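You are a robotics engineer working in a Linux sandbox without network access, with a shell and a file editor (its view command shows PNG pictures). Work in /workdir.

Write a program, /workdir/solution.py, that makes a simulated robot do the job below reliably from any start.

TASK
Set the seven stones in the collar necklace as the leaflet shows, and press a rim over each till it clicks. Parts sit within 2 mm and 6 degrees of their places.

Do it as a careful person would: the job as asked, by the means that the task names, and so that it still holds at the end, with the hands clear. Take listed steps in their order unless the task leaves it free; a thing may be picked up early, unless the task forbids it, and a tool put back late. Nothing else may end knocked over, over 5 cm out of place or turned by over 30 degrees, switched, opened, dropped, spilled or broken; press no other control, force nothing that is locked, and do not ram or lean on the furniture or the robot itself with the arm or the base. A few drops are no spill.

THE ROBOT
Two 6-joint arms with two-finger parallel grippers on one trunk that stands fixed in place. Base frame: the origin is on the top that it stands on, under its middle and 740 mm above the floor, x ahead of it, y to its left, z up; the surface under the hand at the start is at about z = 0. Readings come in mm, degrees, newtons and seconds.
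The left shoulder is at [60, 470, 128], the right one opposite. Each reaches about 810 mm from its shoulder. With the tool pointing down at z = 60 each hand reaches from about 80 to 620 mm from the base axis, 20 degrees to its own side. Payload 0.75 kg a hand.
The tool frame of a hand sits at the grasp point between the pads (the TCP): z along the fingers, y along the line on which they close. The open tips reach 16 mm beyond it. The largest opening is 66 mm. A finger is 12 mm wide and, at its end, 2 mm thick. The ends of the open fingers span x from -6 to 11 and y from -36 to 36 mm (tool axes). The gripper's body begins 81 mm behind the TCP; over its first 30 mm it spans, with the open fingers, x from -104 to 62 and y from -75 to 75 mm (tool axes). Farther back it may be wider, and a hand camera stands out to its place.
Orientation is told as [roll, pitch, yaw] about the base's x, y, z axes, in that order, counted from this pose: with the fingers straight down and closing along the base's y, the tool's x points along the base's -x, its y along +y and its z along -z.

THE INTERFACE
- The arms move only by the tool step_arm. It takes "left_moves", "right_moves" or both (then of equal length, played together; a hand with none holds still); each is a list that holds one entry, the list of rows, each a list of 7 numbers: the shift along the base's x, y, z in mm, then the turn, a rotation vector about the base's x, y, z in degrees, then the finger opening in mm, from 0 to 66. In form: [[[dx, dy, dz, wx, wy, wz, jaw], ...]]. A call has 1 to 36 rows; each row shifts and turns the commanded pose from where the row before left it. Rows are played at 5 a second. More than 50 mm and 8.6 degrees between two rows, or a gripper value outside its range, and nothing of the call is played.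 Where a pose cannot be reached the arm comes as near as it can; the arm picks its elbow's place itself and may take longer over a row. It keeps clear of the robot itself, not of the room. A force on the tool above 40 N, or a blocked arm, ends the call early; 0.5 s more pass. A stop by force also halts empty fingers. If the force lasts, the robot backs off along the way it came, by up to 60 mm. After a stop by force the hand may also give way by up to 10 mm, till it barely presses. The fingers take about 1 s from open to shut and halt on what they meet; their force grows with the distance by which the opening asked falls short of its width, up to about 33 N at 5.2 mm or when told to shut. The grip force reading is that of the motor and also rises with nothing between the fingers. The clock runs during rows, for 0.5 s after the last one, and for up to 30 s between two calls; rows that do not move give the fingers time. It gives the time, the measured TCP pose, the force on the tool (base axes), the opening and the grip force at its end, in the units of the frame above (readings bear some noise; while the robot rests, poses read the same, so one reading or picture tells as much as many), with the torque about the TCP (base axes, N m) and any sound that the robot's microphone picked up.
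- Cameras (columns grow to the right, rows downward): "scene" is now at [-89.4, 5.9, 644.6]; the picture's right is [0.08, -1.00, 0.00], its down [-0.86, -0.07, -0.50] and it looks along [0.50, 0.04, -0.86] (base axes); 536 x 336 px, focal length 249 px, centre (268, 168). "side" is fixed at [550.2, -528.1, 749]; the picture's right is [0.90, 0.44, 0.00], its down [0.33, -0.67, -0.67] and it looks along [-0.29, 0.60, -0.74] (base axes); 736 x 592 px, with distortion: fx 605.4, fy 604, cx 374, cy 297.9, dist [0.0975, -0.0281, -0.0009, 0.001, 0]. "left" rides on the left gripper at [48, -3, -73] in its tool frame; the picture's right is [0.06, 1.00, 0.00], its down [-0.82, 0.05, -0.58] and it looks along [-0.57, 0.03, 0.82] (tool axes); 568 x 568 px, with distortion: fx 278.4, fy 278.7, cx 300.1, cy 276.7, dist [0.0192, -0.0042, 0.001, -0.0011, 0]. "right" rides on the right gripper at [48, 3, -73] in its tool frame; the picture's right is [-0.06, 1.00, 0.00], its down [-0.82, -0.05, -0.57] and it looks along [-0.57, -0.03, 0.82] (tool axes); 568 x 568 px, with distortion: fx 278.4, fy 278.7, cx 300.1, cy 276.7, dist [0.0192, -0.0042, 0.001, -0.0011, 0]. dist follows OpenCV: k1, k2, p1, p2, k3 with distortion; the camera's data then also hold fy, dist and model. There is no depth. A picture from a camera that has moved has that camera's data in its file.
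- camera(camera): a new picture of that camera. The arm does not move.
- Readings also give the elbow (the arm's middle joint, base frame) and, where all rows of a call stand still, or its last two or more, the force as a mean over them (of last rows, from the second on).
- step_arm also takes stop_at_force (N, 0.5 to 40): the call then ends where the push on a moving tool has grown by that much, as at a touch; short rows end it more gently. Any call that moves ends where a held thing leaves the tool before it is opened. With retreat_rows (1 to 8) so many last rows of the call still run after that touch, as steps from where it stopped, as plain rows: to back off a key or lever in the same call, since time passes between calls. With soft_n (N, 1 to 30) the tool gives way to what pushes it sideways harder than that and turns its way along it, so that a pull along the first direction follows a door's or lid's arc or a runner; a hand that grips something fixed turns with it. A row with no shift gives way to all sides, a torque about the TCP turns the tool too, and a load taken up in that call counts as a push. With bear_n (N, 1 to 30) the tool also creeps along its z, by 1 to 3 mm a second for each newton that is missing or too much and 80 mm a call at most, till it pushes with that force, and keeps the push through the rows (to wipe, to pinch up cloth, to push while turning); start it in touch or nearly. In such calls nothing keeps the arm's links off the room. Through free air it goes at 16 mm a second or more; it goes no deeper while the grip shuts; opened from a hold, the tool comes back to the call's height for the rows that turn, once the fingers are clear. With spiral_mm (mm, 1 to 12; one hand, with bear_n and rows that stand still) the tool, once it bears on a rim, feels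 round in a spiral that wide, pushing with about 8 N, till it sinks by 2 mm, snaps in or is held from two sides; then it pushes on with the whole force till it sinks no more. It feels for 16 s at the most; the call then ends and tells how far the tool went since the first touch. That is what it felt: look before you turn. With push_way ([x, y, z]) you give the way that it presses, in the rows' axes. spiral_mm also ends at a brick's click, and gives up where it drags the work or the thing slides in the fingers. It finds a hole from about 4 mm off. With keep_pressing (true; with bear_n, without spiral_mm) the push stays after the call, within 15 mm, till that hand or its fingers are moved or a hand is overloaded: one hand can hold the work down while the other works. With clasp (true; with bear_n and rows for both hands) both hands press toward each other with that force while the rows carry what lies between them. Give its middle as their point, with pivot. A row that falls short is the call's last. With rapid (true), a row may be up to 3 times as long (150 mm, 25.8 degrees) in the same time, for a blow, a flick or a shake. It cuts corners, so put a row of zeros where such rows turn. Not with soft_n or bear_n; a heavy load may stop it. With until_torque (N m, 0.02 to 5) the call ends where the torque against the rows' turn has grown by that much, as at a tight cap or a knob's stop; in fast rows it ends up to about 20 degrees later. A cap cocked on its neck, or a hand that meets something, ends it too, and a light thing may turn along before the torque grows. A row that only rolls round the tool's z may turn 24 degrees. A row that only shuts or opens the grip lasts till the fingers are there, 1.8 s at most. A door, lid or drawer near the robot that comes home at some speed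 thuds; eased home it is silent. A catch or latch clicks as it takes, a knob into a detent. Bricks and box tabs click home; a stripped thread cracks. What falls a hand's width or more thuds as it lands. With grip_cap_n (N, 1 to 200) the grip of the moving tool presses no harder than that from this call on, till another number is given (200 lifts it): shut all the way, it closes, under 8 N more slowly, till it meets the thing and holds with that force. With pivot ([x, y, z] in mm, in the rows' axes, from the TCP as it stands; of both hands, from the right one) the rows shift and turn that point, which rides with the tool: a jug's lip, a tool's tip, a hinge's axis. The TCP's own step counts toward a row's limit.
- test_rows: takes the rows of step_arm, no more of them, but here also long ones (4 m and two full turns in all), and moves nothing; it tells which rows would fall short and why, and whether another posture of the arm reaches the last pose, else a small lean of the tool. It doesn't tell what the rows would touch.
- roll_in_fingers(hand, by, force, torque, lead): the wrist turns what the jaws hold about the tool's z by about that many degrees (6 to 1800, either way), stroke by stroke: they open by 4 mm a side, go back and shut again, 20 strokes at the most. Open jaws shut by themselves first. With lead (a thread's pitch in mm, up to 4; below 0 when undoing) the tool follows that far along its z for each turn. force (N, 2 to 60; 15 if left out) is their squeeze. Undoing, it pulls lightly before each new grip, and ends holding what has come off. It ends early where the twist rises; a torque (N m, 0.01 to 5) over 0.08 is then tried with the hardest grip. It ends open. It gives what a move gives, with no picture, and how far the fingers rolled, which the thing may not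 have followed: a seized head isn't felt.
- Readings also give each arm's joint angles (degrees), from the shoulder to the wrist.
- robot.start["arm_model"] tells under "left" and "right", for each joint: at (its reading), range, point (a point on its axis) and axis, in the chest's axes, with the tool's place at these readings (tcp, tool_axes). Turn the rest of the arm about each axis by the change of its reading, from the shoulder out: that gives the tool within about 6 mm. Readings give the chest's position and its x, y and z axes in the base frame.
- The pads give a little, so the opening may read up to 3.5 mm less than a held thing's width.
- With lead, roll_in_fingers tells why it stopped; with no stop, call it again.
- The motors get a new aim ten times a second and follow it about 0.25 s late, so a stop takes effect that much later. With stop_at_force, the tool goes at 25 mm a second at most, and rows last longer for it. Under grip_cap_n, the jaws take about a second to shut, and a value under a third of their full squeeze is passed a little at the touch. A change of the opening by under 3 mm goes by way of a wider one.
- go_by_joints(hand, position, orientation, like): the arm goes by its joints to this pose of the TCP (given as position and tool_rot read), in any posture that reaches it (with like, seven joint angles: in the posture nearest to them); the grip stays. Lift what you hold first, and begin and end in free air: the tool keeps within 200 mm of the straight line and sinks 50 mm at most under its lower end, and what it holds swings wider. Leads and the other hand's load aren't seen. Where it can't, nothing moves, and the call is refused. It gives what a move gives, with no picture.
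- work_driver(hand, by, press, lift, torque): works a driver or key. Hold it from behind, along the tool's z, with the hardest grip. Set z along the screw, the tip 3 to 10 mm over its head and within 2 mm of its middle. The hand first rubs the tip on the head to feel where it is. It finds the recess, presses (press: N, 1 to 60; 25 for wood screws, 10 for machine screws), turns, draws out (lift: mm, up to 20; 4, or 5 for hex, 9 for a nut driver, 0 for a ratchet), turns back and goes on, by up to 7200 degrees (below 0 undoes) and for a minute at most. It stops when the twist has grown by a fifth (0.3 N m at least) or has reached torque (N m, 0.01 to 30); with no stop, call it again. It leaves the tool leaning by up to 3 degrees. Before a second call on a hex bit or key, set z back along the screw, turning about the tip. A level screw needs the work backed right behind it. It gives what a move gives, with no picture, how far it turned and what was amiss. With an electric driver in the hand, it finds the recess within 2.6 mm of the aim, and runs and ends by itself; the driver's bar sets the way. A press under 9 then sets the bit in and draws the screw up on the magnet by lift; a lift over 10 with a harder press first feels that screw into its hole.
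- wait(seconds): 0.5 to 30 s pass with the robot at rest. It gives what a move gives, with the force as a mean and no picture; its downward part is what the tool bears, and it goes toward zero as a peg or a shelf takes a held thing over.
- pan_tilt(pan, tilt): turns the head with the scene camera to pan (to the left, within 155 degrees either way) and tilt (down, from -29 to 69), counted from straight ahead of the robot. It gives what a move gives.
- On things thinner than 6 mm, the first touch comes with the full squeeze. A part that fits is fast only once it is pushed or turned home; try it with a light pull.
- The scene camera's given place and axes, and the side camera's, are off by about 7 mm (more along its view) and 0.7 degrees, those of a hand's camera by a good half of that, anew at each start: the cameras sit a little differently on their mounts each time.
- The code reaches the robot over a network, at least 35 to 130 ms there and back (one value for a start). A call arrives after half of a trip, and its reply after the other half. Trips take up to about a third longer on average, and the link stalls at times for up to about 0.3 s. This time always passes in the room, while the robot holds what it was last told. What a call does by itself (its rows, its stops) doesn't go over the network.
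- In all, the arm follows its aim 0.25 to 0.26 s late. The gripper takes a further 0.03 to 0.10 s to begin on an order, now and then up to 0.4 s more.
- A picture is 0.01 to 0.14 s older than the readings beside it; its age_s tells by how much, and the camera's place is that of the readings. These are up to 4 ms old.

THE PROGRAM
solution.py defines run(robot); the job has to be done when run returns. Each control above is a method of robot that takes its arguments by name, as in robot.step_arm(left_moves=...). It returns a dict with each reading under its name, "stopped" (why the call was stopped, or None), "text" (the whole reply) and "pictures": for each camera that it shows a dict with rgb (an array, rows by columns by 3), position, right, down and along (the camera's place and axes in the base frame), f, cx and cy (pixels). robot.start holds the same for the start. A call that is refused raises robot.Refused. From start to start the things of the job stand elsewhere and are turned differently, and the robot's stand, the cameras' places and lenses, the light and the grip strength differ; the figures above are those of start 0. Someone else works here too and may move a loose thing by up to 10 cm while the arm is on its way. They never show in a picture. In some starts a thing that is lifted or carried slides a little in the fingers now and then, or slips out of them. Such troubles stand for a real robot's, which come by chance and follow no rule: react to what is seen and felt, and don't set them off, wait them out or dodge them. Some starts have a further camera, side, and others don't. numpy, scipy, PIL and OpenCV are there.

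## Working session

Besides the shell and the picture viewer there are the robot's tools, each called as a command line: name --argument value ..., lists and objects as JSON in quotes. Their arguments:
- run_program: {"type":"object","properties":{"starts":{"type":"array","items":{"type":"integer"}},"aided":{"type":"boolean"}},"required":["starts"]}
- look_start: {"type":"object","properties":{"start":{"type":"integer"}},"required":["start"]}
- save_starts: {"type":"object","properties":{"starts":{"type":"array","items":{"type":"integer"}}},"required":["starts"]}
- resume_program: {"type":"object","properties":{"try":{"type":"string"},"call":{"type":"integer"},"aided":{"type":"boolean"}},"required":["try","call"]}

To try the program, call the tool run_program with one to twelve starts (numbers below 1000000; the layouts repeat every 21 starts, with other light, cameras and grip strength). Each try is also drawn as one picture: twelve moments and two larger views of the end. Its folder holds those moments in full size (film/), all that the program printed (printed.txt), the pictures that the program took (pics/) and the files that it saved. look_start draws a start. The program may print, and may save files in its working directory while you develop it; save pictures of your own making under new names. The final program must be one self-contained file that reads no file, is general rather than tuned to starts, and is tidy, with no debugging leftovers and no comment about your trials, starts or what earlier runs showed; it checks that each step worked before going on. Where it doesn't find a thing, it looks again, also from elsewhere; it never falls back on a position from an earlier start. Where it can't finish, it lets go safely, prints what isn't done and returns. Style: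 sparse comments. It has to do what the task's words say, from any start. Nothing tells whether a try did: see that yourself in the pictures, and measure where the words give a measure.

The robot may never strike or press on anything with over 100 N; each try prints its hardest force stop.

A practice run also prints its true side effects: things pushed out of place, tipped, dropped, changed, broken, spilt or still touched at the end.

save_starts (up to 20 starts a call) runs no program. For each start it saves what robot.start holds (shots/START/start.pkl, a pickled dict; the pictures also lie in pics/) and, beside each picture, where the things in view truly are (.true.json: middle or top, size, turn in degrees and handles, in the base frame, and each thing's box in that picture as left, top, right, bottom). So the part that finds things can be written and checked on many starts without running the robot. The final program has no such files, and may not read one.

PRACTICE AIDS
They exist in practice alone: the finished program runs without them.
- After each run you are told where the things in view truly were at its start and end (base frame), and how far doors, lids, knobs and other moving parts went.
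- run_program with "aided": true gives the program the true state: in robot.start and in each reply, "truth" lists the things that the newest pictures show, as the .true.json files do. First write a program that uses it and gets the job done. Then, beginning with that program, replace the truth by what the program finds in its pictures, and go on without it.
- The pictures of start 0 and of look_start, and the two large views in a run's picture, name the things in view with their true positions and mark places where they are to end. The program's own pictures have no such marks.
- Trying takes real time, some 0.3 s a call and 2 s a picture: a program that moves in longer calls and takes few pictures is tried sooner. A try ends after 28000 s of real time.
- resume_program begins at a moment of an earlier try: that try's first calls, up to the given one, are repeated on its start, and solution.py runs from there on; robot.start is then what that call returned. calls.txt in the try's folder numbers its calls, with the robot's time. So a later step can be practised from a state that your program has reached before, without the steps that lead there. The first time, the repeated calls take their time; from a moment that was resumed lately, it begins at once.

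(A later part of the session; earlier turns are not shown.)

run_program --starts '[14,15,18,19,21,22,23,24,25,26,27,31]' --aided true

```text
start 14: the program ran to its end; ended at 680 s after 314 calls; force stops 0; side effects: none; picture: runs/013_start14/film.png
truly, at the start (base frame, mm): turquoise cabochon middle [415.0, 295.0, 10.0], turned 44.0 degrees; carnelian cabochon middle [340.0, 248.0, 22.0], turned 127.0 degrees; carnelian cabochon middle [340.0, 124.0, 22.0], turned 164.0 degrees; moonstone cabochon middle [250.0, 209.0, 22.0], turned -159.0 degrees; moonstone cabochon middle [250.0, 117.0, 22.0], turned -122.0 degrees; lapis cabochon middle [250.0, 163.0, 22.0], turned -85.0 degrees; lapis cabochon middle [250.0, 255.0, 22.0], turned -48.0 degrees; large bezel rim middle [340.0, -226.0, 20.0], turned 90.0 degrees; medium bezel rim middle [340.0, -164.0, 20.0], turned 90.0 degrees; medium bezel rim middle [340.0, -288.0, 20.0], turned 90.0 degrees; small bezel rim middle [250.0, -295.0, 20.0], turned 90.0 degrees; small bezel rim middle [250.0, -249.0, 20.0], turned 90.0 degrees; small bezel rim middle [250.0, -203.0, 20.0], turned 90.0 degrees; small bezel rim middle [250.0, -157.0, 20.0], turned 90.0 degrees; collar setting block middle [285.0, -20.0, 24.0], turned -90.0 degrees; green work board middle [325.0, -20.0, 8.0], turned -90.0 degrees
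truly, at the end (base frame, mm): turquoise cabochon middle [212.0, -23.0, 44.0], turned 61.0 degrees; carnelian cabochon middle [221.0, -59.0, 43.0], turned 169.0 degrees; carnelian cabochon middle [219.0, 13.0, 43.0], turned 155.0 degrees; moonstone cabochon middle [240.0, -85.0, 43.0], turned -111.0 degrees; moonstone cabochon middle [238.0, 40.0, 43.0], turned 178.0 degrees; lapis cabochon middle [262.0, 57.0, 43.0], turned -150.0 degrees; lapis cabochon middle [265.0, -101.0, 43.0], turned 20.0 degrees; large bezel rim middle [212.0, -23.0, 41.0], turned 77.0 degrees; medium bezel rim middle [219.0, 13.0, 41.0], turned 52.0 degrees; medium bezel rim middle [220.0, -59.0, 41.0], turned 101.0 degrees; small bezel rim middle [265.0, -101.0, 41.0], turned 157.0 degrees; small bezel rim middle [262.0, 57.0, 41.0], turned 24.0 degrees; small bezel rim middle [239.0, -85.0, 41.0], turned 138.0 degrees; small bezel rim middle [237.0, 40.0, 41.0], turned 59.0 degrees; purple cloth middle [327.0, -473.0, 0.0], its own corners [[199.0, -343.0, 1.0], [195.0, -592.0, 1.0], [447.0, -599.0, 1.0], [451.0, -350.0, 2.0]], 100% lying open; collar setting block middle [286.0, -22.0, 24.0], turned -89.0 degrees
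All stones and rims are set.
END calls 314 pics 72 sim 680 real 939 cpu 23

start 15: the program ran to its end; ended at 693 s after 318 calls; force stops 0; side effects: none; picture: runs/013_start15/film.png
truly, at the start (base frame, mm): turquoise cabochon middle [427.0, 282.0, 14.0], turned 171.0 degrees; carnelian cabochon middle [340.0, 348.0, 22.0], turned 127.0 degrees; carnelian cabochon middle [340.0, 224.0, 22.0], turned 164.0 degrees; moonstone cabochon middle [250.0, 309.0, 22.0], turned -159.0 degrees; moonstone cabochon middle [250.0, 217.0, 22.0], turned -122.0 degrees; lapis cabochon middle [250.0, 263.0, 22.0], turned -85.0 degrees; lapis cabochon middle [250.0, 355.0, 22.0], turned -48.0 degrees; large bezel rim middle [340.0, -126.0, 20.0], turned 90.0 degrees; medium bezel rim middle [340.0, -64.0, 20.0], turned 90.0 degrees; medium bezel rim middle [340.0, -188.0, 20.0], turned 90.0 degrees; small bezel rim middle [250.0, -195.0, 20.0], turned 90.0 degrees; small bezel rim middle [250.0, -149.0, 20.0], turned 90.0 degrees; small bezel rim middle [250.0, -103.0, 20.0], turned 90.0 degrees; small bezel rim middle [250.0, -57.0, 20.0], turned 90.0 degrees; collar setting block middle [285.0, 80.0, 24.0], turned -90.0 degrees; green work board middle [325.0, 80.0, 8.0], turned -90.0 degrees
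truly, at the end (base frame, mm): turquoise cabochon middle [211.0, 79.0, 44.0], turned 170.0 degrees; carnelian cabochon middle [220.0, 42.0, 43.0], turned 168.0 degrees; carnelian cabochon middle [219.0, 115.0, 43.0], turned 154.0 degrees; moonstone cabochon middle [238.0, 16.0, 43.0], turned -111.0 degrees; moonstone cabochon middle [238.0, 141.0, 43.0], turned 177.0 degrees; lapis cabochon middle [263.0, 158.0, 43.0], turned -151.0 degrees; lapis cabochon middle [264.0, 0.0, 43.0], turned 18.0 degrees; large bezel rim middle [211.0, 78.0, 41.0], turned -122.0 degrees; medium bezel rim middle [219.0, 115.0, 41.0], turned -129.0 degrees; medium bezel rim middle [220.0, 42.0, 41.0], turned 100.0 degrees; small bezel rim middle [264.0, 0.0, 41.0], turned 157.0 degrees; small bezel rim middle [263.0, 157.0, 41.0], turned -171.0 degrees; small bezel rim middle [239.0, 16.0, 41.0], turned 136.0 degrees; small bezel rim middle [238.0, 141.0, 41.0], turned -136.0 degrees; purple cloth middle [327.0, -374.0, 0.0], its own corners [[199.0, -243.0, 1.0], [194.0, -492.0, 1.0], [447.0, -499.0, 1.0], [451.0, -250.0, 2.0]], 100% lying open; collar setting block middle [285.0, 79.0, 24.0], turned -90.0 degrees
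the left arm was stopped: stopped in row 5 (left hand): the held thing left the tool; the commanded pose is now the measured one
All stones and rims are set.
END calls 318 pics 74 sim 693 real 934 cpu 23

start 18: the program ran to its end; ended at 580 s after 277 calls; force stops 0; side effects: none; picture: runs/013_start18/film.png
truly, at the start (base frame, mm): turquoise cabochon middle [163.0, 215.0, 6.0], turned -79.0 degrees; carnelian cabochon middle [340.0, 298.0, 22.0], turned 127.0 degrees; carnelian cabochon middle [340.0, 174.0, 22.0], turned 164.0 degrees; moonstone cabochon middle [250.0, 259.0, 22.0], turned -159.0 degrees; moonstone cabochon middle [250.0, 167.0, 22.0], turned -122.0 degrees; lapis cabochon middle [250.0, 213.0, 22.0], turned -85.0 degrees; lapis cabochon middle [250.0, 305.0, 22.0], turned -48.0 degrees; large bezel rim middle [340.0, -176.0, 20.0], turned 90.0 degrees; medium bezel rim middle [340.0, -114.0, 20.0], turned 90.0 degrees; medium bezel rim middle [340.0, -238.0, 20.0], turned 90.0 degrees; small bezel rim middle [250.0, -245.0, 20.0], turned 90.0 degrees; small bezel rim middle [250.0, -199.0, 20.0], turned 90.0 degrees; small bezel rim middle [250.0, -153.0, 20.0], turned 90.0 degrees; small bezel rim middle [250.0, -107.0, 20.0], turned 90.0 degrees; collar setting block middle [285.0, 30.0, 24.0], turned -90.0 degrees; green work board middle [325.0, 30.0, 8.0], turned -90.0 degrees
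truly, at the end (base frame, mm): turquoise cabochon middle [211.0, 29.0, 44.0], turned -154.0 degrees; carnelian cabochon middle [219.0, -7.0, 43.0], turned 168.0 degrees; carnelian cabochon middle [219.0, 65.0, 43.0], turned 154.0 degrees; moonstone cabochon middle [238.0, -33.0, 43.0], turned -112.0 degrees; moonstone cabochon middle [237.0, 92.0, 43.0], turned 177.0 degrees; lapis cabochon middle [262.0, 108.0, 43.0], turned -151.0 degrees; lapis cabochon middle [263.0, -50.0, 43.0], turned 33.0 degrees; large bezel rim middle [211.0, 29.0, 41.0], turned 75.0 degrees; medium bezel rim middle [219.0, 66.0, 41.0], turned 51.0 degrees; medium bezel rim middle [219.0, -7.0, 41.0], turned 100.0 degrees; small bezel rim middle [263.0, -49.0, 41.0], turned 156.0 degrees; small bezel rim middle [262.0, 108.0, 41.0], turned -8.0 degrees; small bezel rim middle [238.0, -33.0, 41.0], turned 137.0 degrees; small bezel rim middle [237.0, 92.0, 41.0], turned 29.0 degrees; purple cloth middle [327.0, -423.0, 0.0], its own corners [[199.0, -293.0, 1.0], [195.0, -542.0, 1.0], [447.0, -549.0, 1.0], [451.0, -300.0, 2.0]], 100% lying open; collar setting block middle [285.0, 29.0, 24.0], turned -90.0 degrees
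All stones and rims are set.
END calls 277 pics 68 sim 580 real 801 cpu 20

start 19: the program ran to its end; ended at 692 s after 319 calls; force stops 0; side effects: none; picture: runs/013_start19/film.png
truly, at the start (base frame, mm): turquoise cabochon middle [210.0, 147.0, 6.0], turned -40.0 degrees; carnelian cabochon middle [390.0, 248.0, 22.0], turned 127.0 degrees; carnelian cabochon middle [390.0, 124.0, 22.0], turned 164.0 degrees; moonstone cabochon middle [300.0, 209.0, 22.0], turned -159.0 degrees; moonstone cabochon middle [300.0, 117.0, 22.0], turned -122.0 degrees; lapis cabochon middle [300.0, 163.0, 22.0], turned -85.0 degrees; lapis cabochon middle [300.0, 255.0, 22.0], turned -48.0 degrees; large bezel rim middle [390.0, -226.0, 20.0], turned 90.0 degrees; medium bezel rim middle [390.0, -164.0, 20.0], turned 90.0 degrees; medium bezel rim middle [390.0, -288.0, 20.0], turned 90.0 degrees; small bezel rim middle [300.0, -295.0, 20.0], turned 90.0 degrees; small bezel rim middle [300.0, -249.0, 20.0], turned 90.0 degrees; small bezel rim middle [300.0, -203.0, 20.0], turned 90.0 degrees; small bezel rim middle [300.0, -157.0, 20.0], turned 90.0 degrees; collar setting block middle [335.0, -20.0, 24.0], turned -90.0 degrees; green work board middle [375.0, -20.0, 8.0], turned -90.0 degrees
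truly, at the end (base frame, mm): turquoise cabochon middle [261.0, -20.0, 44.0], turned -114.0 degrees; carnelian cabochon middle [269.0, -56.0, 43.0], turned -178.0 degrees; carnelian cabochon middle [269.0, 16.0, 43.0], turned 155.0 degrees; moonstone cabochon middle [288.0, -83.0, 43.0], turned -98.0 degrees; moonstone cabochon middle [288.0, 42.0, 43.0], turned 177.0 degrees; lapis cabochon middle [312.0, 59.0, 43.0], turned -152.0 degrees; lapis cabochon middle [313.0, -99.0, 43.0], turned 33.0 degrees; large bezel rim middle [261.0, -20.0, 41.0], turned 75.0 degrees; medium bezel rim middle [269.0, 16.0, 41.0], turned 50.0 degrees; medium bezel rim middle [269.0, -57.0, 41.0], turned 101.0 degrees; small bezel rim middle [313.0, -99.0, 41.0], turned 156.0 degrees; small bezel rim middle [312.0, 59.0, 41.0], turned 9.0 degrees; small bezel rim middle [288.0, -83.0, 41.0], turned 136.0 degrees; small bezel rim middle [287.0, 42.0, 41.0], turned 43.0 degrees; purple cloth middle [377.0, -474.0, 0.0], its own corners [[249.0, -343.0, 1.0], [244.0, -592.0, 1.0], [497.0, -599.0, 1.0], [501.0, -350.0, 2.0]], 100% lying open; collar setting block middle [335.0, -20.0, 24.0], turned -90.0 degrees
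All stones and rims are set.
END calls 319 pics 73 sim 692 real 894 cpu 22

start 21: the program ran to its end; ended at 596 s after 291 calls; force stops 0; side effects: none; picture: runs/013_start21/film.png
truly, at the start (base frame, mm): turquoise cabochon middle [186.0, 225.0, 14.0], turned -118.0 degrees; carnelian cabochon middle [340.0, 248.0, 22.0], turned 127.0 degrees; carnelian cabochon middle [340.0, 124.0, 22.0], turned 164.0 degrees; moonstone cabochon middle [250.0, 209.0, 22.0], turned -159.0 degrees; moonstone cabochon middle [250.0, 117.0, 22.0], turned -122.0 degrees; lapis cabochon middle [250.0, 163.0, 22.0], turned -85.0 degrees; lapis cabochon middle [250.0, 255.0, 22.0], turned -48.0 degrees; large bezel rim middle [340.0, -226.0, 20.0], turned 90.0 degrees; medium bezel rim middle [340.0, -164.0, 20.0], turned 90.0 degrees; medium bezel rim middle [340.0, -288.0, 20.0], turned 90.0 degrees; small bezel rim middle [250.0, -295.0, 20.0], turned 90.0 degrees; small bezel rim middle [250.0, -249.0, 20.0], turned 90.0 degrees; small bezel rim middle [250.0, -203.0, 20.0], turned 90.0 degrees; small bezel rim middle [250.0, -157.0, 20.0], turned 90.0 degrees; collar setting block middle [285.0, -20.0, 24.0], turned -90.0 degrees; green work board middle [325.0, -20.0, 8.0], turned -90.0 degrees
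truly, at the end (base frame, mm): turquoise cabochon middle [211.0, -20.0, 44.0], turned -134.0 degrees; carnelian cabochon middle [219.0, -56.0, 43.0], turned -177.0 degrees; carnelian cabochon middle [219.0, 16.0, 43.0], turned 155.0 degrees; moonstone cabochon middle [238.0, -82.0, 43.0], turned -112.0 degrees; moonstone cabochon middle [238.0, 42.0, 43.0], turned 176.0 degrees; lapis cabochon middle [263.0, 59.0, 43.0], turned -151.0 degrees; lapis cabochon middle [263.0, -99.0, 43.0], turned 18.0 degrees; large bezel rim middle [211.0, -20.0, 41.0], turned 75.0 degrees; medium bezel rim middle [219.0, 16.0, 41.0], turned 51.0 degrees; medium bezel rim middle [219.0, -57.0, 41.0], turned 100.0 degrees; small bezel rim middle [263.0, -99.0, 41.0], turned 157.0 degrees; small bezel rim middle [262.0, 59.0, 41.0], turned 24.0 degrees; small bezel rim middle [238.0, -83.0, 41.0], turned 136.0 degrees; small bezel rim middle [238.0, 42.0, 41.0], turned 58.0 degrees; purple cloth middle [327.0, -473.0, 0.0], its own corners [[199.0, -343.0, 1.0], [195.0, -592.0, 1.0], [447.0, -599.0, 1.0], [451.0, -350.0, 2.0]], 100% lying open; collar setting block middle [285.0, -20.0, 24.0], turned -90.0 degrees
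All stones and rims are set.
END calls 291 pics 70 sim 596 real 804 cpu 20

start 22: the program ran to its end; ended at 563 s after 271 calls; force stops 0; side effects: none; picture: runs/013_start22/film.png
truly, at the start (base frame, mm): turquoise cabochon middle [438.0, 249.0, 14.0], turned -24.0 degrees; carnelian cabochon middle [340.0, 248.0, 22.0], turned 127.0 degrees; carnelian cabochon middle [340.0, 124.0, 22.0], turned 164.0 degrees; moonstone cabochon middle [250.0, 209.0, 22.0], turned -159.0 degrees; moonstone cabochon middle [250.0, 117.0, 22.0], turned -122.0 degrees; lapis cabochon middle [250.0, 163.0, 22.0], turned -85.0 degrees; lapis cabochon middle [250.0, 255.0, 22.0], turned -48.0 degrees; large bezel rim middle [340.0, -226.0, 20.0], turned 90.0 degrees; medium bezel rim middle [340.0, -164.0, 20.0], turned 90.0 degrees; medium bezel rim middle [340.0, -288.0, 20.0], turned 90.0 degrees; small bezel rim middle [250.0, -295.0, 20.0], turned 90.0 degrees; small bezel rim middle [250.0, -249.0, 20.0], turned 90.0 degrees; small bezel rim middle [250.0, -203.0, 20.0], turned 90.0 degrees; small bezel rim middle [250.0, -157.0, 20.0], turned 90.0 degrees; collar setting block middle [285.0, -20.0, 24.0], turned -90.0 degrees; green work board middle [325.0, -20.0, 8.0], turned -90.0 degrees
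truly, at the end (base frame, mm): turquoise cabochon middle [210.0, -21.0, 44.0], turned -24.0 degrees; carnelian cabochon middle [219.0, -57.0, 43.0], turned 168.0 degrees; carnelian cabochon middle [219.0, 16.0, 43.0], turned 155.0 degrees; moonstone cabochon middle [238.0, -83.0, 43.0], turned -82.0 degrees; moonstone cabochon middle [237.0, 42.0, 43.0], turned 177.0 degrees; lapis cabochon middle [262.0, 58.0, 43.0], turned -151.0 degrees; lapis cabochon middle [263.0, -99.0, 43.0], turned 33.0 degrees; large bezel rim middle [211.0, -21.0, 41.0], turned 76.0 degrees; medium bezel rim middle [219.0, 16.0, 41.0], turned 51.0 degrees; medium bezel rim middle [219.0, -57.0, 41.0], turned 103.0 degrees; small bezel rim middle [263.0, -99.0, 41.0], turned 157.0 degrees; small bezel rim middle [262.0, 58.0, 41.0], turned 9.0 degrees; small bezel rim middle [238.0, -83.0, 41.0], turned 137.0 degrees; small bezel rim middle [237.0, 42.0, 41.0], turned 59.0 degrees; purple cloth middle [327.0, -474.0, 0.0], its own corners [[199.0, -343.0, 1.0], [194.0, -592.0, 1.0], [447.0, -599.0, 1.0], [451.0, -350.0, 2.0]], 100% lying open; collar setting block middle [285.0, -20.0, 24.0], turned -90.0 degrees
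All stones and rims are set.
END calls 271 pics 70 sim 563 real 759 cpu 20

start 23: the program ran to its end; ended at 617 s after 295 calls; force stops 0; side effects: none; picture: runs/013_start23/film.png
truly, at the start (base frame, mm): turquoise cabochon middle [244.0, 299.0, 6.0], turned 165.0 degrees; carnelian cabochon middle [390.0, 248.0, 22.0], turned 127.0 degrees; carnelian cabochon middle [390.0, 124.0, 22.0], turned 164.0 degrees; moonstone cabochon middle [300.0, 209.0, 22.0], turned -159.0 degrees; moonstone cabochon middle [300.0, 117.0, 22.0], turned -122.0 degrees; lapis cabochon middle [300.0, 163.0, 22.0], turned -85.0 degrees; lapis cabochon middle [300.0, 255.0, 22.0], turned -48.0 degrees; large bezel rim middle [390.0, -226.0, 20.0], turned 90.0 degrees; medium bezel rim middle [390.0, -164.0, 20.0], turned 90.0 degrees; medium bezel rim middle [390.0, -288.0, 20.0], turned 90.0 degrees; small bezel rim middle [300.0, -295.0, 20.0], turned 90.0 degrees; small bezel rim middle [300.0, -249.0, 20.0], turned 90.0 degrees; small bezel rim middle [300.0, -203.0, 20.0], turned 90.0 degrees; small bezel rim middle [300.0, -157.0, 20.0], turned 90.0 degrees; collar setting block middle [335.0, -20.0, 24.0], turned -90.0 degrees; green work board middle [375.0, -20.0, 8.0], turned -90.0 degrees
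truly, at the end (base frame, mm): turquoise cabochon middle [260.0, -20.0, 44.0], turned 150.0 degrees; carnelian cabochon middle [268.0, -56.0, 43.0], turned 167.0 degrees; carnelian cabochon middle [268.0, 17.0, 43.0], turned 156.0 degrees; moonstone cabochon middle [287.0, -82.0, 43.0], turned -77.0 degrees; moonstone cabochon middle [287.0, 42.0, 43.0], turned 172.0 degrees; lapis cabochon middle [312.0, 59.0, 43.0], turned -150.0 degrees; lapis cabochon middle [312.0, -99.0, 43.0], turned 32.0 degrees; large bezel rim middle [260.0, -20.0, 41.0], turned 75.0 degrees; medium bezel rim middle [268.0, 16.0, 41.0], turned 51.0 degrees; medium bezel rim middle [268.0, -56.0, 41.0], turned 101.0 degrees; small bezel rim middle [312.0, -99.0, 41.0], turned 156.0 degrees; small bezel rim middle [312.0, 59.0, 41.0], turned 9.0 degrees; small bezel rim middle [287.0, -82.0, 41.0], turned 137.0 degrees; small bezel rim middle [287.0, 43.0, 41.0], turned 43.0 degrees; purple cloth middle [377.0, -473.0, 0.0], its own corners [[249.0, -343.0, 1.0], [245.0, -592.0, 1.0], [497.0, -599.0, 1.0], [501.0, -350.0, 2.0]], 100% lying open; collar setting block middle [334.0, -20.0, 24.0], turned -90.0 degrees
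All stones and rims are set.
END calls 295 pics 73 sim 617 real 834 cpu 21

start 24: the program ran to its end; ended at 801 s after 380 calls; force stops 0; side effects: none; picture: runs/013_start24/film.png
truly, at the start (base frame, mm): turquoise cabochon middle [410.0, 306.0, 14.0], turned -55.0 degrees; carnelian cabochon middle [340.0, 348.0, 22.0], turned 127.0 degrees; carnelian cabochon middle [340.0, 224.0, 22.0], turned 164.0 degrees; moonstone cabochon middle [250.0, 309.0, 22.0], turned -159.0 degrees; moonstone cabochon middle [250.0, 217.0, 22.0], turned -122.0 degrees; lapis cabochon middle [250.0, 263.0, 22.0], turned -85.0 degrees; lapis cabochon middle [250.0, 355.0, 22.0], turned -48.0 degrees; large bezel rim middle [340.0, -126.0, 20.0], turned 90.0 degrees; medium bezel rim middle [340.0, -64.0, 20.0], turned 90.0 degrees; medium bezel rim middle [340.0, -188.0, 20.0], turned 90.0 degrees; small bezel rim middle [250.0, -195.0, 20.0], turned 90.0 degrees; small bezel rim middle [250.0, -149.0, 20.0], turned 90.0 degrees; small bezel rim middle [250.0, -103.0, 20.0], turned 90.0 degrees; small bezel rim middle [250.0, -57.0, 20.0], turned 90.0 degrees; purple cloth middle [327.0, -374.0, 0.0], its own corners [[199.0, -243.0, 1.0], [194.0, -492.0, 1.0], [447.0, -499.0, 1.0], [451.0, -250.0, 2.0]], 100% lying open; collar setting block middle [285.0, 80.0, 24.0], turned -90.0 degrees
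truly, at the end (base frame, mm): turquoise cabochon middle [211.0, 77.0, 44.0], turned -39.0 degrees; carnelian cabochon middle [219.0, 41.0, 43.0], turned 168.0 degrees; carnelian cabochon middle [219.0, 113.0, 43.0], turned 155.0 degrees; moonstone cabochon middle [238.0, 15.0, 43.0], turned -112.0 degrees; moonstone cabochon middle [238.0, 139.0, 43.0], turned 179.0 degrees; lapis cabochon middle [262.0, 156.0, 43.0], turned 158.0 degrees; lapis cabochon middle [264.0, -2.0, 43.0], turned 18.0 degrees; large bezel rim middle [211.0, 77.0, 41.0], turned -102.0 degrees; medium bezel rim middle [219.0, 113.0, 41.0], turned -127.0 degrees; medium bezel rim middle [219.0, 41.0, 41.0], turned 104.0 degrees; small bezel rim middle [263.0, -1.0, 41.0], turned 144.0 degrees; small bezel rim middle [263.0, 156.0, 41.0], turned -139.0 degrees; small bezel rim middle [238.0, 15.0, 41.0], turned 136.0 degrees; small bezel rim middle [238.0, 140.0, 41.0], turned -124.0 degrees; purple cloth middle [327.0, -374.0, 0.0], its own corners [[199.0, -243.0, 1.0], [194.0, -492.0, 1.0], [447.0, -499.0, 1.0], [451.0, -250.0, 2.0]], 100% lying open; collar setting block middle [285.0, 77.0, 24.0], turned -90.0 degrees
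the lapis does not sit in its place
the small rim did not click
the small rim is no longer where it was
All stones and rims are set.
END calls 380 pics 90 sim 802 real 1093 cpu 26

start 25: the program ran to its end; ended at 688 s after 324 calls; force stops 0; side effects: none; picture: runs/013_start25/film.png
truly, at the start (base frame, mm): turquoise cabochon middle [488.0, 200.0, 14.0], turned -33.0 degrees; carnelian cabochon middle [390.0, 248.0, 22.0], turned 127.0 degrees; carnelian cabochon middle [390.0, 124.0, 22.0], turned 164.0 degrees; moonstone cabochon middle [300.0, 209.0, 22.0], turned -159.0 degrees; moonstone cabochon middle [300.0, 117.0, 22.0], turned -122.0 degrees; lapis cabochon middle [300.0, 163.0, 22.0], turned -85.0 degrees; lapis cabochon middle [300.0, 255.0, 22.0], turned -48.0 degrees; large bezel rim middle [390.0, -226.0, 20.0], turned 90.0 degrees; medium bezel rim middle [390.0, -164.0, 20.0], turned 90.0 degrees; medium bezel rim middle [390.0, -288.0, 20.0], turned 90.0 degrees; small bezel rim middle [300.0, -295.0, 20.0], turned 90.0 degrees; small bezel rim middle [300.0, -249.0, 20.0], turned 90.0 degrees; small bezel rim middle [300.0, -203.0, 20.0], turned 90.0 degrees; small bezel rim middle [300.0, -157.0, 20.0], turned 90.0 degrees; collar setting block middle [335.0, -20.0, 24.0], turned -90.0 degrees; green work board middle [375.0, -20.0, 8.0], turned -90.0 degrees
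truly, at the end (base frame, mm): turquoise cabochon middle [261.0, -20.0, 44.0], turned -33.0 degrees; carnelian cabochon middle [269.0, -56.0, 43.0], turned -173.0 degrees; carnelian cabochon middle [269.0, 16.0, 43.0], turned 154.0 degrees; moonstone cabochon middle [288.0, -82.0, 43.0], turned -96.0 degrees; moonstone cabochon middle [288.0, 43.0, 43.0], turned 176.0 degrees; lapis cabochon middle [313.0, 59.0, 43.0], turned -151.0 degrees; lapis cabochon middle [313.0, -99.0, 43.0], turned 33.0 degrees; large bezel rim middle [261.0, -20.0, 41.0], turned 75.0 degrees; medium bezel rim middle [269.0, 16.0, 41.0], turned 50.0 degrees; medium bezel rim middle [269.0, -56.0, 41.0], turned 100.0 degrees; small bezel rim middle [313.0, -99.0, 41.0], turned 156.0 degrees; small bezel rim middle [313.0, 59.0, 41.0], turned 23.0 degrees; small bezel rim middle [288.0, -82.0, 41.0], turned 136.0 degrees; small bezel rim middle [288.0, 42.0, 41.0], turned 57.0 degrees; purple cloth middle [377.0, -473.0, 0.0], its own corners [[249.0, -343.0, 1.0], [245.0, -592.0, 1.0], [497.0, -599.0, 1.0], [501.0, -350.0, 2.0]], 100% lying open; collar setting block middle [335.0, -20.0, 24.0], turned -90.0 degrees
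the right arm was stopped: stopped in row 7 (right hand): the held thing left the tool; the commanded pose is now the measured one
All stones and rims are set.
END calls 324 pics 76 sim 688 real 907 cpu 23

start 26: the program ran to its end; ended at 601 s after 282 calls; force stops 0; side effects: none; picture: runs/013_start26/film.png
truly, at the start (base frame, mm): turquoise cabochon middle [155.0, 108.0, 6.0], turned -80.0 degrees; carnelian cabochon middle [340.0, 298.0, 22.0], turned 127.0 degrees; carnelian cabochon middle [340.0, 174.0, 22.0], turned 164.0 degrees; moonstone cabochon middle [250.0, 259.0, 22.0], turned -159.0 degrees; moonstone cabochon middle [250.0, 167.0, 22.0], turned -122.0 degrees; lapis cabochon middle [250.0, 213.0, 22.0], turned -85.0 degrees; lapis cabochon middle [250.0, 305.0, 22.0], turned -48.0 degrees; large bezel rim middle [340.0, -176.0, 20.0], turned 90.0 degrees; medium bezel rim middle [340.0, -114.0, 20.0], turned 90.0 degrees; medium bezel rim middle [340.0, -238.0, 20.0], turned 90.0 degrees; small bezel rim middle [250.0, -245.0, 20.0], turned 90.0 degrees; small bezel rim middle [250.0, -199.0, 20.0], turned 90.0 degrees; small bezel rim middle [250.0, -153.0, 20.0], turned 90.0 degrees; small bezel rim middle [250.0, -107.0, 20.0], turned 90.0 degrees; collar setting block middle [285.0, 30.0, 24.0], turned -90.0 degrees; green work board middle [325.0, 30.0, 8.0], turned -90.0 degrees
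truly, at the end (base frame, mm): turquoise cabochon middle [210.0, 28.0, 44.0], turned -140.0 degrees; carnelian cabochon middle [218.0, -8.0, 43.0], turned 169.0 degrees; carnelian cabochon middle [218.0, 64.0, 43.0], turned 155.0 degrees; moonstone cabochon middle [237.0, -34.0, 43.0], turned -113.0 degrees; moonstone cabochon middle [237.0, 90.0, 43.0], turned 177.0 degrees; lapis cabochon middle [261.0, 107.0, 43.0], turned -151.0 degrees; lapis cabochon middle [263.0, -50.0, 43.0], turned 34.0 degrees; large bezel rim middle [210.0, 28.0, 41.0], turned 75.0 degrees; medium bezel rim middle [218.0, 64.0, 41.0], turned 52.0 degrees; medium bezel rim middle [218.0, -8.0, 41.0], turned 101.0 degrees; small bezel rim middle [262.0, -51.0, 41.0], turned 156.0 degrees; small bezel rim middle [261.0, 107.0, 41.0], turned -7.0 degrees; small bezel rim middle [237.0, -34.0, 41.0], turned 137.0 degrees; small bezel rim middle [237.0, 91.0, 41.0], turned 43.0 degrees; purple cloth middle [327.0, -424.0, 0.0], its own corners [[199.0, -293.0, 1.0], [194.0, -542.0, 1.0], [447.0, -549.0, 1.0], [451.0, -300.0, 2.0]], 100% lying open; collar setting block middle [284.0, 28.0, 24.0], turned -90.0 degrees
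All stones and rims are set.
END calls 282 pics 69 sim 601 real 831 cpu 20

start 27: the program ran to its end; ended at 645 s after 305 calls; force stops 0; side effects: none; picture: runs/013_start27/film.png
truly, at the start (base frame, mm): turquoise cabochon middle [398.0, 365.0, 6.0], turned -17.0 degrees; carnelian cabochon middle [390.0, 298.0, 22.0], turned 127.0 degrees; carnelian cabochon middle [390.0, 174.0, 22.0], turned 164.0 degrees; moonstone cabochon middle [300.0, 259.0, 22.0], turned -159.0 degrees; moonstone cabochon middle [300.0, 167.0, 22.0], turned -122.0 degrees; lapis cabochon middle [300.0, 213.0, 22.0], turned -85.0 degrees; lapis cabochon middle [300.0, 305.0, 22.0], turned -48.0 degrees; large bezel rim middle [390.0, -176.0, 20.0], turned 90.0 degrees; medium bezel rim middle [390.0, -114.0, 20.0], turned 90.0 degrees; medium bezel rim middle [390.0, -238.0, 20.0], turned 90.0 degrees; small bezel rim middle [300.0, -245.0, 20.0], turned 90.0 degrees; small bezel rim middle [300.0, -199.0, 20.0], turned 90.0 degrees; small bezel rim middle [300.0, -153.0, 20.0], turned 90.0 degrees; small bezel rim middle [300.0, -107.0, 20.0], turned 90.0 degrees; collar setting block middle [335.0, 30.0, 24.0], turned -90.0 degrees; green work board middle [375.0, 30.0, 8.0], turned -90.0 degrees
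truly, at the end (base frame, mm): turquoise cabochon middle [260.0, 28.0, 44.0], turned -16.0 degrees; carnelian cabochon middle [268.0, -8.0, 43.0], turned 168.0 degrees; carnelian cabochon middle [268.0, 65.0, 43.0], turned 154.0 degrees; moonstone cabochon middle [287.0, -34.0, 43.0], turned -112.0 degrees; moonstone cabochon middle [287.0, 91.0, 43.0], turned 176.0 degrees; lapis cabochon middle [311.0, 107.0, 43.0], turned -150.0 degrees; lapis cabochon middle [312.0, -50.0, 43.0], turned 19.0 degrees; large bezel rim middle [260.0, 28.0, 41.0], turned 76.0 degrees; medium bezel rim middle [268.0, 64.0, 41.0], turned 36.0 degrees; medium bezel rim middle [268.0, -8.0, 41.0], turned 100.0 degrees; small bezel rim middle [312.0, -51.0, 41.0], turned 157.0 degrees; small bezel rim middle [312.0, 107.0, 41.0], turned 9.0 degrees; small bezel rim middle [287.0, -34.0, 41.0], turned 136.0 degrees; small bezel rim middle [287.0, 91.0, 41.0], turned 43.0 degrees; purple cloth middle [377.0, -423.0, 0.0], its own corners [[249.0, -293.0, 1.0], [245.0, -542.0, 1.0], [497.0, -549.0, 1.0], [501.0, -300.0, 2.0]], 100% lying open; collar setting block middle [334.0, 28.0, 24.0], turned -90.0 degrees
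All stones and rims are set.
END calls 305 pics 71 sim 645 real 896 cpu 22

start 31: the program ran to its end; ended at 21 s after 11 calls; force stops 0; side effects: none; picture: runs/013_start31/film.png
truly, at the start (base frame, mm): turquoise cabochon middle [338.0, 425.0, 6.0], turned 159.0 degrees; carnelian cabochon middle [340.0, 348.0, 22.0], turned 127.0 degrees; carnelian cabochon middle [340.0, 224.0, 22.0], turned 164.0 degrees; moonstone cabochon middle [250.0, 309.0, 22.0], turned -159.0 degrees; moonstone cabochon middle [250.0, 217.0, 22.0], turned -122.0 degrees; lapis cabochon middle [250.0, 263.0, 22.0], turned -85.0 degrees; lapis cabochon middle [250.0, 355.0, 22.0], turned -48.0 degrees; large bezel rim middle [340.0, -126.0, 20.0], turned 90.0 degrees; medium bezel rim middle [340.0, -64.0, 20.0], turned 90.0 degrees; medium bezel rim middle [340.0, -188.0, 20.0], turned 90.0 degrees; small bezel rim middle [250.0, -195.0, 20.0], turned 90.0 degrees; small bezel rim middle [250.0, -149.0, 20.0], turned 90.0 degrees; small bezel rim middle [250.0, -103.0, 20.0], turned 90.0 degrees; small bezel rim middle [250.0, -57.0, 20.0], turned 90.0 degrees; purple cloth middle [327.0, -374.0, 0.0], its own corners [[199.0, -243.0, 1.0], [194.0, -492.0, 1.0], [447.0, -499.0, 1.0], [451.0, -250.0, 2.0]], 100% lying open
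truly, at the end (base frame, mm): turquoise cabochon middle [338.0, 425.0, 6.0], turned 159.0 degrees; carnelian cabochon middle [340.0, 348.0, 22.0], turned 127.0 degrees; carnelian cabochon middle [340.0, 224.0, 22.0], turned 164.0 degrees; moonstone cabochon middle [250.0, 309.0, 22.0], turned -159.0 degrees; moonstone cabochon middle [250.0, 217.0, 22.0], turned -122.0 degrees; lapis cabochon middle [250.0, 263.0, 22.0], turned -85.0 degrees; lapis cabochon middle [250.0, 355.0, 22.0], turned -48.0 degrees; large bezel rim middle [340.0, -126.0, 20.0], turned 90.0 degrees; medium bezel rim middle [340.0, -64.0, 20.0], turned 90.0 degrees; medium bezel rim middle [340.0, -188.0, 20.0], turned 90.0 degrees; small bezel rim middle [250.0, -195.0, 20.0], turned 90.0 degrees; small bezel rim middle [250.0, -149.0, 20.0], turned 90.0 degrees; small bezel rim middle [250.0, -103.0, 20.0], turned 90.0 degrees; small bezel rim middle [250.0, -57.0, 20.0], turned 90.0 degrees; purple cloth middle [327.0, -374.0, 0.0], its own corners [[199.0, -243.0, 1.0], [194.0, -492.0, 1.0], [447.0, -499.0, 1.0], [451.0, -250.0, 2.0]], 100% lying open; collar setting block middle [285.0, 80.0, 24.0], turned -90.0 degrees
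Traceback (most recent call last):
  File "solution.py", line 1301, in run
    try: _run(robot)
         ~~~~^^^^^^^
  File "solution.py", line 1196, in run
    job.attempt(job.work)
    ~~~~~~~~~~~^^^^^^^^^^
  File "solution.py", line 1187, in attempt
    action(*arguments)
    ~~~~~~^^^^^^^^^^^^
  File "solution.py", line 1164, in work
    self.prepare()
    ~~~~~~~~~~~~^^
  File "solution.py", line 1002, in prepare
    self.bench.survey(self.look(hand, False))
    ~~~~~~~~~~~~~~~~~^^^^^^^^^^^^^^^^^^^^^^^^
  File "solution.py", line 1228, in <lambda>
    f=getattr(cls,name); setattr(cls,name,lambda self,*a,**k:g(f,self,*a,**k))
                                                             ~^^^^^^^^^^^^^^^
  File "solution.py", line 1279, in _
    T=[(t['name'][:6],_work(t),t['tilt']) for t in r.truth if 'cabo' in t['name'] or 'rim' in t['name']]
                      ~~~~~^^^
  File "solution.py", line 1272, in _work
    B=[t for t in _R[0].start['truth'] if 'block' in t['name']][0]
      ~~~~~~~~~~~~~~~~~~~~~~~~~~~~~~~~~~~~~~~~~~~~~~~~~~~~~~~~~^^^
IndexError: list index out of range

END calls 11 pics 5 sim 21 real 34 cpu 3
```

```bash
cd /workdir && python - <<'E'
p='src/z_dev.py'; s=open(p).read()
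s=s.replace("""    B=[t for t in _R[0].start['truth'] if 'block' in t['name']][0]
""","""    B=next((t for T in [_R[0].start['truth']]+[l[3].get('truth') or [] for l in _R[0].log] for t in T if 'block' in t['name']),dict(centre=(0,0)))
""")
open(p,'w').write(s)
E
for s in 15 25; do echo == $s; grep -B14 -A12 "TEXT.*left the tool" runs/013_start$s/dev.txt | cut -c1-200; done
```

```text
== 15
  214 look r  tips [ -36.57 -138.43   42.07] yaw 75 lean [-0.15 -0.06] corr [-0.29 -0.02  0.44] 308 0.63 blk [ 0.28 -1.01  0.19] op 35.0
    215 move r go d=21.9 miss [ 0.4  -0.65 -2.12] F [-0.1, 0.8, -2.4] reach 471 
  hold small rim [ -35.15 -137.42   16.2 ] tilt 0 offset [-0.45  0.    2.18] op 24.9 truth-model [ 0.15  0.42 -0.2 ] tilt 0
216 t=457 PUT_DOWN right 
    217 move r go d=114.8 miss [ 0.88 -1.15  0.94] F [-2.6, -9.2, -2.9] reach 474 
  218 look r  tips [-140.51 -101.     11.6 ] yaw -0 lean [-0.08 -0.2 ] corr [ 0.52 -0.71 -1.62] 116 0.34 blk [ 0.41 -0.88  0.23] op 24.9
    219 move r nudge d=10.0 miss [-0.1   0.09  1.18] F [-1.2, -3.7, -2.4] reach 473 contact
  release at [-140.11 -101.09    0.65] tips [-140.55 -101.06    2.83]
220 t=469 PICK left small rim [-140.11 -101.09    0.  ] 
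    221 move r go d=260.5 miss [-0.56  0.37 -0.77] F [-2.9, -3.4, -3.8] reach 323 
    222 move l go d=418.7 miss [ 0.38 -1.52 -0.47] F [-2.0, 6.3, -3.3] reach 488 
  223 look l  tips [-138.18 -101.02   24.61] yaw 15 lean [-0.04  0.15] corr [ 1.43  0.37 -1.75] 94 0.38 blk [ 0.22 -0.61  0.25] op 35.0
    224 move l go d=20.7 miss [ 0.27 -0.24  1.96] F [-2.2, 9.8, -3.0] reach 488 
    225 move l nudge d=3.0 miss [ 0.13 -0.62  1.08] F [-2.7, 9.4, -4.7] reach 488 
   TEXT 226 stopped in row 5 (left hand): the held thing left the tool; the commanded pose is now the measured one
PRINT the left arm was stopped: stopped in row 5 (left hand): the held thing left the tool; the commanded pose is now the measured one
226 t=486 RECOVER left 1 
  release at None tips [-138.82 -102.54    6.78]
    228 move l go d=93.4 miss [ 1.08 -3.18  8.53] F [2.6, -4.5, 0.5] reach 489 
    229 move l go d=31.5 miss [-0.44 -0.81  3.13] F [-2.0, 14.5, -7.6] reach 493 
  230 look l  tips [-138.88 -105.    143.95] yaw 15 lean [ 0.25 -0.24] corr [-0.83 -0.07  0.65] 397 0.87 blk [ 0.02 -0.68  0.13] op 65.5
  survey {} [('small ', -139, -107, 0, 0), ('small ', -35, -229, 16, 0), ('small ', -35, -275, 16, 0), ('small ', -35, -183, 16, 0)]
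  truth unknown []
230 t=493 PICK left small rim [-138.75 -107.22    0.  ] 
    231 move l go d=117.0 miss [0.27 0.1  3.7 ] F [-0.3, 5.2, -1.8] reach 494 
  232 look l  tips [-137.6  -106.96   29.71] yaw 15 lean [ 0.09 -0.32] corr [ 0.85 -0.01 -1.  ] 167 0.55 blk [ 0.04 -0.81  0.19] op 34.5
    233 move l go d=25.7 miss [-1.04  0.96  2.01] F [-2.0, 9.0, -2.5] reach 495 
== 25
63 t=115 PUT_DOWN left 
    64 move l go d=248.4 miss [ 0.2  -0.95  0.98] F [8.9, -15.8, 3.3] reach 544 
  65 look l  tips [-3.82 27.23 45.79] yaw -90 lean [-0.09 -0.04] corr [ 0.12  0.27 -0.25] 231 0.58 blk [ 0.07  0.34 -0.06] op 23.4
    66 move l nudge d=11.4 miss [ 0.24 -0.68  2.19] F [-1.4, 2.3, -1.0] reach 544 contact
    67 move l nudge d=2.3 miss [-0.35  0.02  1.32] F [-9.9, 16.4, -4.1] reach 544 contact
  release at [-4.22 27.38 33.33] tips [-4.2  27.21 35.76]
68 t=128 PICK right carnelian [-4.22 27.38 32.5 ] 
    69 move l go d=300.0 miss [-1.63 -1.15  0.44] F [-0.3, -0.5, -0.3] reach 302 
    70 move r go d=339.7 miss [0.44 0.11 1.43] F [7.1, 14.6, 4.3] reach 546 
  71 look r  tips [-9.72 32.15 60.31] yaw 75 lean [-0.01  0.38] corr [-5.95  4.2  -0.02] 185 0.77 blk [-0.18 -0.24  0.1 ] op 33.8
    72 move r go d=11.9 miss [-0.3  -0.78 -4.38] F [5.3, 9.9, -0.1] reach 544 
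  73 look r  tips [-5.   23.82 48.09] yaw 75 lean [-0.35 -0.27] corr [ 0.13 -0.12 -0.1 ] 184 0.83 blk [-0.19 -0.41  0.11] op 33.8
    74 move r go d=12.4 miss [-0.75  0.06  0.85] F [0.0, -2.2, 0.0] reach 544 
    75 move r nudge d=2.0 miss [-0.43 -0.3   0.85] F [-9.3, -14.4, -4.6] reach 544 
   TEXT 76 stopped in row 7 (right hand): the held thing left the tool; the commanded pose is now the measured one
PRINT the right arm was stopped: stopped in row 7 (right hand): the held thing left the tool; the commanded pose is now the measured one
76 t=147 RECOVER right 4 
  release at None tips [-4.17 26.05 44.34]
    78 move r go d=55.6 miss [ 2.47  2.94 14.76] F [-10.6, -19.2, -9.0] reach 546 
    79 move r go d=25.2 miss [1.56 2.23 0.82] F [10.7, 18.6, 5.3] reach 550 
  80 look r  tips [  0.36  33.04 141.03] yaw 75 lean [0.29 0.62] corr [-0.07  1.37 -0.02] 367 0.72 blk [0.17 0.34 0.07] op 66.0
  survey {} [('carnel', -4, 26, 32, 0), ('lapis', -35, 183, 16, 0), ('moonst', -35, 137, 16, 0), ('moonst', -35, 230, 16, 0), ('lapis', -35, 276, 16, 0), ('small ', -35, -183, 16, 0), ('small ', -36, 
  truth unknown []
80 t=154 PICK right carnelian [-4.19 25.72 32.5 ] 
    81 move r go d=82.8 miss [-0.45 -1.26  0.57] F [-0.2, -0.4, -1.2] reach 545 
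  82 look r  tips [-4.62 24.96 59.29] yaw 75 lean [ 0.15 -0.02] corr [ 0.05  0.25 -0.15] 178 0.75 blk [0.01 0.04 0.08] op 34.1
    83 move r go d=23.6 miss [ 0.34 -0.66  5.15] F [2.2, 3.2, 0.2] reach 545 
```

```bash
cd /workdir && grep -B17 -A6 "PRINT the lapis" runs/013_start24/dev.txt | cut -c1-200; echo ......; grep -B24 -A32 "PRINT the small rim did" runs/013_start24/dev.txt | cut -c1-200
```

```text
  hold lapis [-35.08 183.14  16.2 ] tilt 0 offset [0.19 0.   3.14] op 18.5 truth-model [ 1.08 -0.14 -0.2 ] tilt 1
120 t=222 INSERT left 0 [-22.28  78.99  37.8 ]
    121 move l go d=112.7 miss [ 0.7   0.89 -0.35] F [-3.4, 5.8, -3.9] reach 380 
  122 look l  tips [-21.24  78.73  60.23] yaw -156 lean [0.06 0.11] corr [ 0.11  0.1  -0.3 ] 113 0.80 blk [ 0.06  0.12 -0.08] op 18.5
  fit check_load insert lapis shift [ 0.82 -0.02  0.  ] share 1.00 truth-model [ 0.06  0.19 -0.09] tilt 1
    123 move l go d=13.9 miss [-0.45 -0.12  0.79] F [-3.0, 6.0, -4.1] reach 380 
  124 look l  tips [-22.74  77.85  47.26] yaw -156 lean [ 0.09 -0.15] corr [-0.07 -0.02  0.14] 98 0.80 blk [ 0.1   0.09 -0.11] op 18.5
    125 move l nudge d=0.9 miss [-0.16 -0.83  0.34] F [1.3, -3.6, 0.3] reach 380 
    126 move l nudge d=0.8 miss [ 0.24 -0.26  0.06] F [-4.3, 7.0, -4.3] reach 380 
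    127 move l nudge d=7.3 miss [ 1.19 -0.97  2.95] F [0.6, 2.9, 1.4] reach 380 contact
    128 move l nudge d=3.3 miss [ 1.19 -1.08  3.04] F [-0.6, 4.2, 0.1] reach 380 contact
    129 move l nudge d=3.4 miss [ 1.29 -1.28  2.93] F [1.6, -0.7, 4.8] reach 380 contact
    130 move l nudge d=3.5 miss [ 0.86 -1.66  2.93] F [-0.5, 3.0, 3.5] reach 380 contact
  release at [-21.2   77.36  40.24] tips [-21.75  77.1   43.37]
    132 move l go d=20.0 miss [ 0.64 -2.59  0.31] F [5.5, -7.4, 1.2] reach 382 
  133 look l  tips [-20.8   73.72  63.27] yaw -156 lean [ 0.17 -0.33] corr [-0.14 -0.14 -0.2 ] 107 0.71 blk [ 0.12 -0.04  0.03] op 26.6
  fit shows_stone insert lapis shift [ 0.33 -2.37  0.  ] share 0.98 truth-model [ 0.21 -1.82 -0.8 ] tilt 12
PRINT the lapis does not sit in its place
133 t=245 RECOVER left 0 
    134 move l go d=36.7 miss [ 0.84 -0.44 -0.33] F [2.7, -3.1, 0.7] reach 385 
    135 move l go d=40.3 miss [ 0.34 -0.6  -0.14] F [0.7, -0.1, -2.2] reach 386 
  136 look l  tips [-19.77  71.82 139.88] yaw -157 lean [ 0.04 -0.17] corr [ 0.13 -0.65  0.24] 190 0.60 blk [ 0.16 -0.88  0.1 ] op 65.5
  survey {} [('lapis', -35, 275, 16, 0), ('small ', -35, -275, 16, 0), ('large ', 55, -206, 16, 0), ('small ', -35, -183, 16, 0), ('small ', -35, -229, 16, 0), ('medium', 55, -268, 16, 0), ('medium', 
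  truth unknown [('lapis ', -22, 77, 37, 12)]
......
  263 look r  tips [-143.23  -81.02   12.65] yaw 0 lean [-0.08  0.04] corr [ 1.28 -1.03 -2.02] 100 0.40 blk [ 0.4  -1.39  0.23] op 25.2
    264 move r nudge d=8.6 miss [0.28 1.74 1.87] F [1.0, 9.5, 0.5] reach 471 contact
  release at [-143.29  -79.36    1.36] tips [-142.88  -79.37    5.93]
265 t=545 PICK left small rim [-143.29  -79.36    0.  ] 
    266 move r go d=276.1 miss [1.17 0.72 1.9 ] F [2.2, 2.9, 4.0] reach 306 
    267 move l go d=400.3 miss [-0.49 -0.37  0.45] F [0.1, -4.2, -1.2] reach 483 
  268 look l  tips [-143.83  -79.28   26.15] yaw -0 lean [ 0.11 -0.02] corr [ 1.07  0.01 -0.99] 119 0.45 blk [ 0.76 -0.51  0.11] op 35.1
    269 move l go d=22.2 miss [ 0.28 -0.84  0.58] F [1.0, -1.2, -1.2] reach 482 
    270 move l nudge d=1.8 miss [-0.42  0.23  0.68] F [1.9, -6.0, -0.4] reach 482 
  hold small rim [-144.18  -78.43    0.  ] tilt 0 offset [-0.83  0.    3.62] op 25.2 truth-model [-0.82 -0.57  0.  ] tilt 0
271 t=562 INSERT left 1 [-46.56  61.78  37.3 ]
    273 move l go d=181.7 miss [-1.25 -0.03 -1.36] F [-0.4, 0.3, -1.5] reach 382 
  274 look l  tips [-46.05  61.74  59.71] yaw -136 lean [-0.   -0.18] corr [ 0.05 -0.03  0.12] 82 0.67 blk [ 0.64 -0.48  0.15] op 25.2
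  fit check_load insert small rim shift [-0.14 -0.13  0.  ] share 0.71 truth-model [-0.35 -1.15 -1.09] tilt 1
    275 move l go d=10.8 miss [-0.47 -0.37 -0.48] F [-0.4, 2.0, -1.5] reach 382 
  276 look l  tips [-45.72  61.61  48.82] yaw -136 lean [-0.01 -0.06] corr [0.06 0.12 0.03] 80 0.68 blk [ 0.61 -0.65  0.14] op 25.2
    277 move l nudge d=0.7 miss [ 0.15 -0.02  0.1 ] F [-4.0, 7.0, -4.2] reach 382 
    278 move l nudge d=8.5 miss [ 1.05 -1.55  3.5 ] F [2.5, -2.6, 4.4] reach 382 contact
    279 move l nudge d=3.9 miss [ 0.99 -1.63  3.16] F [2.4, -5.0, 5.0] reach 382 contact
    280 move l nudge d=3.7 miss [ 0.99 -1.49  3.24] F [-2.3, 3.8, 2.0] reach 382 contact
    281 move l nudge d=3.7 miss [ 1.1  -1.46  3.13] F [1.5, -4.0, 6.0] reach 382 contact
    283 PRESS 2 [-0.01 -0.23  0.11] [-0.6, -0.3, 9.2]
    285 PRESS 5 [ 0.  -0.  -0.1] [-0.9, 1.4, 11.5]
    287 PRESS 9 [-0.24  0.62 -0.91] [-0.8, 0.9, 14.8]
PRINT the small rim did not click
287 t=590 RECOVER left 1 
    288 move l go d=57.3 miss [ 1.1  -0.29 -0.49] F [0.6, 0.8, -1.5] reach 383 
  289 look l  tips [-43.99  60.24  99.85] yaw -137 lean [ 0.16 -0.2 ] corr [ 0.06 -0.14  0.18] 86 0.65 blk [ 0.53 -1.    0.13] op 25.2
289 t=593 PUT_DOWN left 
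    290 move l go d=192.1 miss [-0.03 -0.89  0.42] F [0.5, -0.2, -1.5] reach 484 
  291 look l  tips [-143.28  -79.9    12.94] yaw 0 lean [-0.    0.03] corr [ 1.39 -0.3  -0.9 ] 83 0.33 blk [ 0.73 -0.51  0.21] op 25.2
    292 move l nudge d=9.8 miss [ 0.21 -0.92  1.27] F [-1.2, 7.6, -3.4] reach 484 contact
  release at [-142.17  -80.69    0.84] tips [-143.09  -80.72    4.46]
293 t=605 PICK left small rim [-142.17  -80.69    0.  ] 
    294 move l go d=22.3 miss [-0.05 -0.84  0.89] F [2.6, -8.0, 0.4] reach 485 
  295 look l  tips [-143.44  -80.66   27.61] yaw -0 lean [0.21 0.26] corr [-0.17  0.44 -0.33] 129 0.48 blk [ 0.8  -0.63  0.12] op 35.5
    296 move l go d=23.6 miss [-0.69 -0.54  0.3 ] F [0.0, 0.8, -3.4] reach 484 
    297 move l nudge d=1.6 miss [-0.17 -0.13  1.07] F [-0.7, 5.6, -1.7] reach 484 
  hold small rim [-143.75  -80.16    0.  ] tilt 0 offset [-0.48  0.    4.4 ] op 25.2 truth-model [-0.25  0.16  0.  ] tilt 0
298 t=616 INSERT left 1 [-46.53  61.65  37.3 ]
    300 move l go d=182.4 miss [-1.04  0.97 -0.64] F [-0.4, 3.1, -2.5] reach 382 
  301 look l  tips [-45.97  62.16  61.48] yaw -136 lean [ 0.07 -0.1 ] corr [ 0.18 -0.01  0.13] 84 0.69 blk [ 0.72 -0.68  0.13] op 25.2
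  fit check_load insert small rim shift [-0.13 -0.22  0.  ] share 0.75 truth-model [-0.69 -0.82 -1.07] tilt 0
    302 move l go d=11.8 miss [ 0.09 -0.37 -0.6 ] F [2.2, -4.5, -0.3] reach 382 
  303 look l  tips [-45.74  61.15  49.03] yaw -136 lean [-0.06 -0.09] corr [-0.3   0.03  0.14] 78 0.67 blk [ 0.68 -0.79  0.13] op 25.2
    304 move l nudge d=0.9 miss [-0.14 -0.2   0.18] F [-3.0, 4.0, -3.9] reach 382 
    305 move l nudge d=8.0 miss [ 0.5  -0.66  4.09] F [0.2, 0.2, 4.7] reach 382 contact
    306 move l nudge d=4.1 miss [ 0.58 -0.54  3.26] F [1.1, -2.3, 2.1] reach 382 contact
   TEXT 307 heard: snap
    307 move l nudge d=3.3 miss [0.2  0.4  0.43] F [1.9, -4.2, 1.0] reach 382 contact
  release at [-46.47  61.92  37.23] tips [-46.01  62.27  41.64]
    309 move l go d=20.0 miss [ 0.83 -1.35  0.73] F [4.2, -9.1, 2.6] reach 382 
309 t=638 PICK right small rim [ -35.3  -183.39   16.2 ] 
    310 move l go d=252.2 miss [ 0.8   0.28 -0.03] F [2.7, -1.2, 4.5] reach 196 
    311 move r go d=170.8 miss [-1.02 -0.    0.02] F [1.2, 4.7, -0.7] reach 411 
  312 look r  tips [ -36.48 -182.56   43.31] yaw 90 lean [-0.15  0.06] corr [-0.25  0.64  0.21] 350 0.64 blk [ 0.33 -1.51  0.08] op 35.1
    313 move r go d=23.2 miss [-1.07 -0.02  0.21] F [-1.4, -2.6, -3.7] reach 411 
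```

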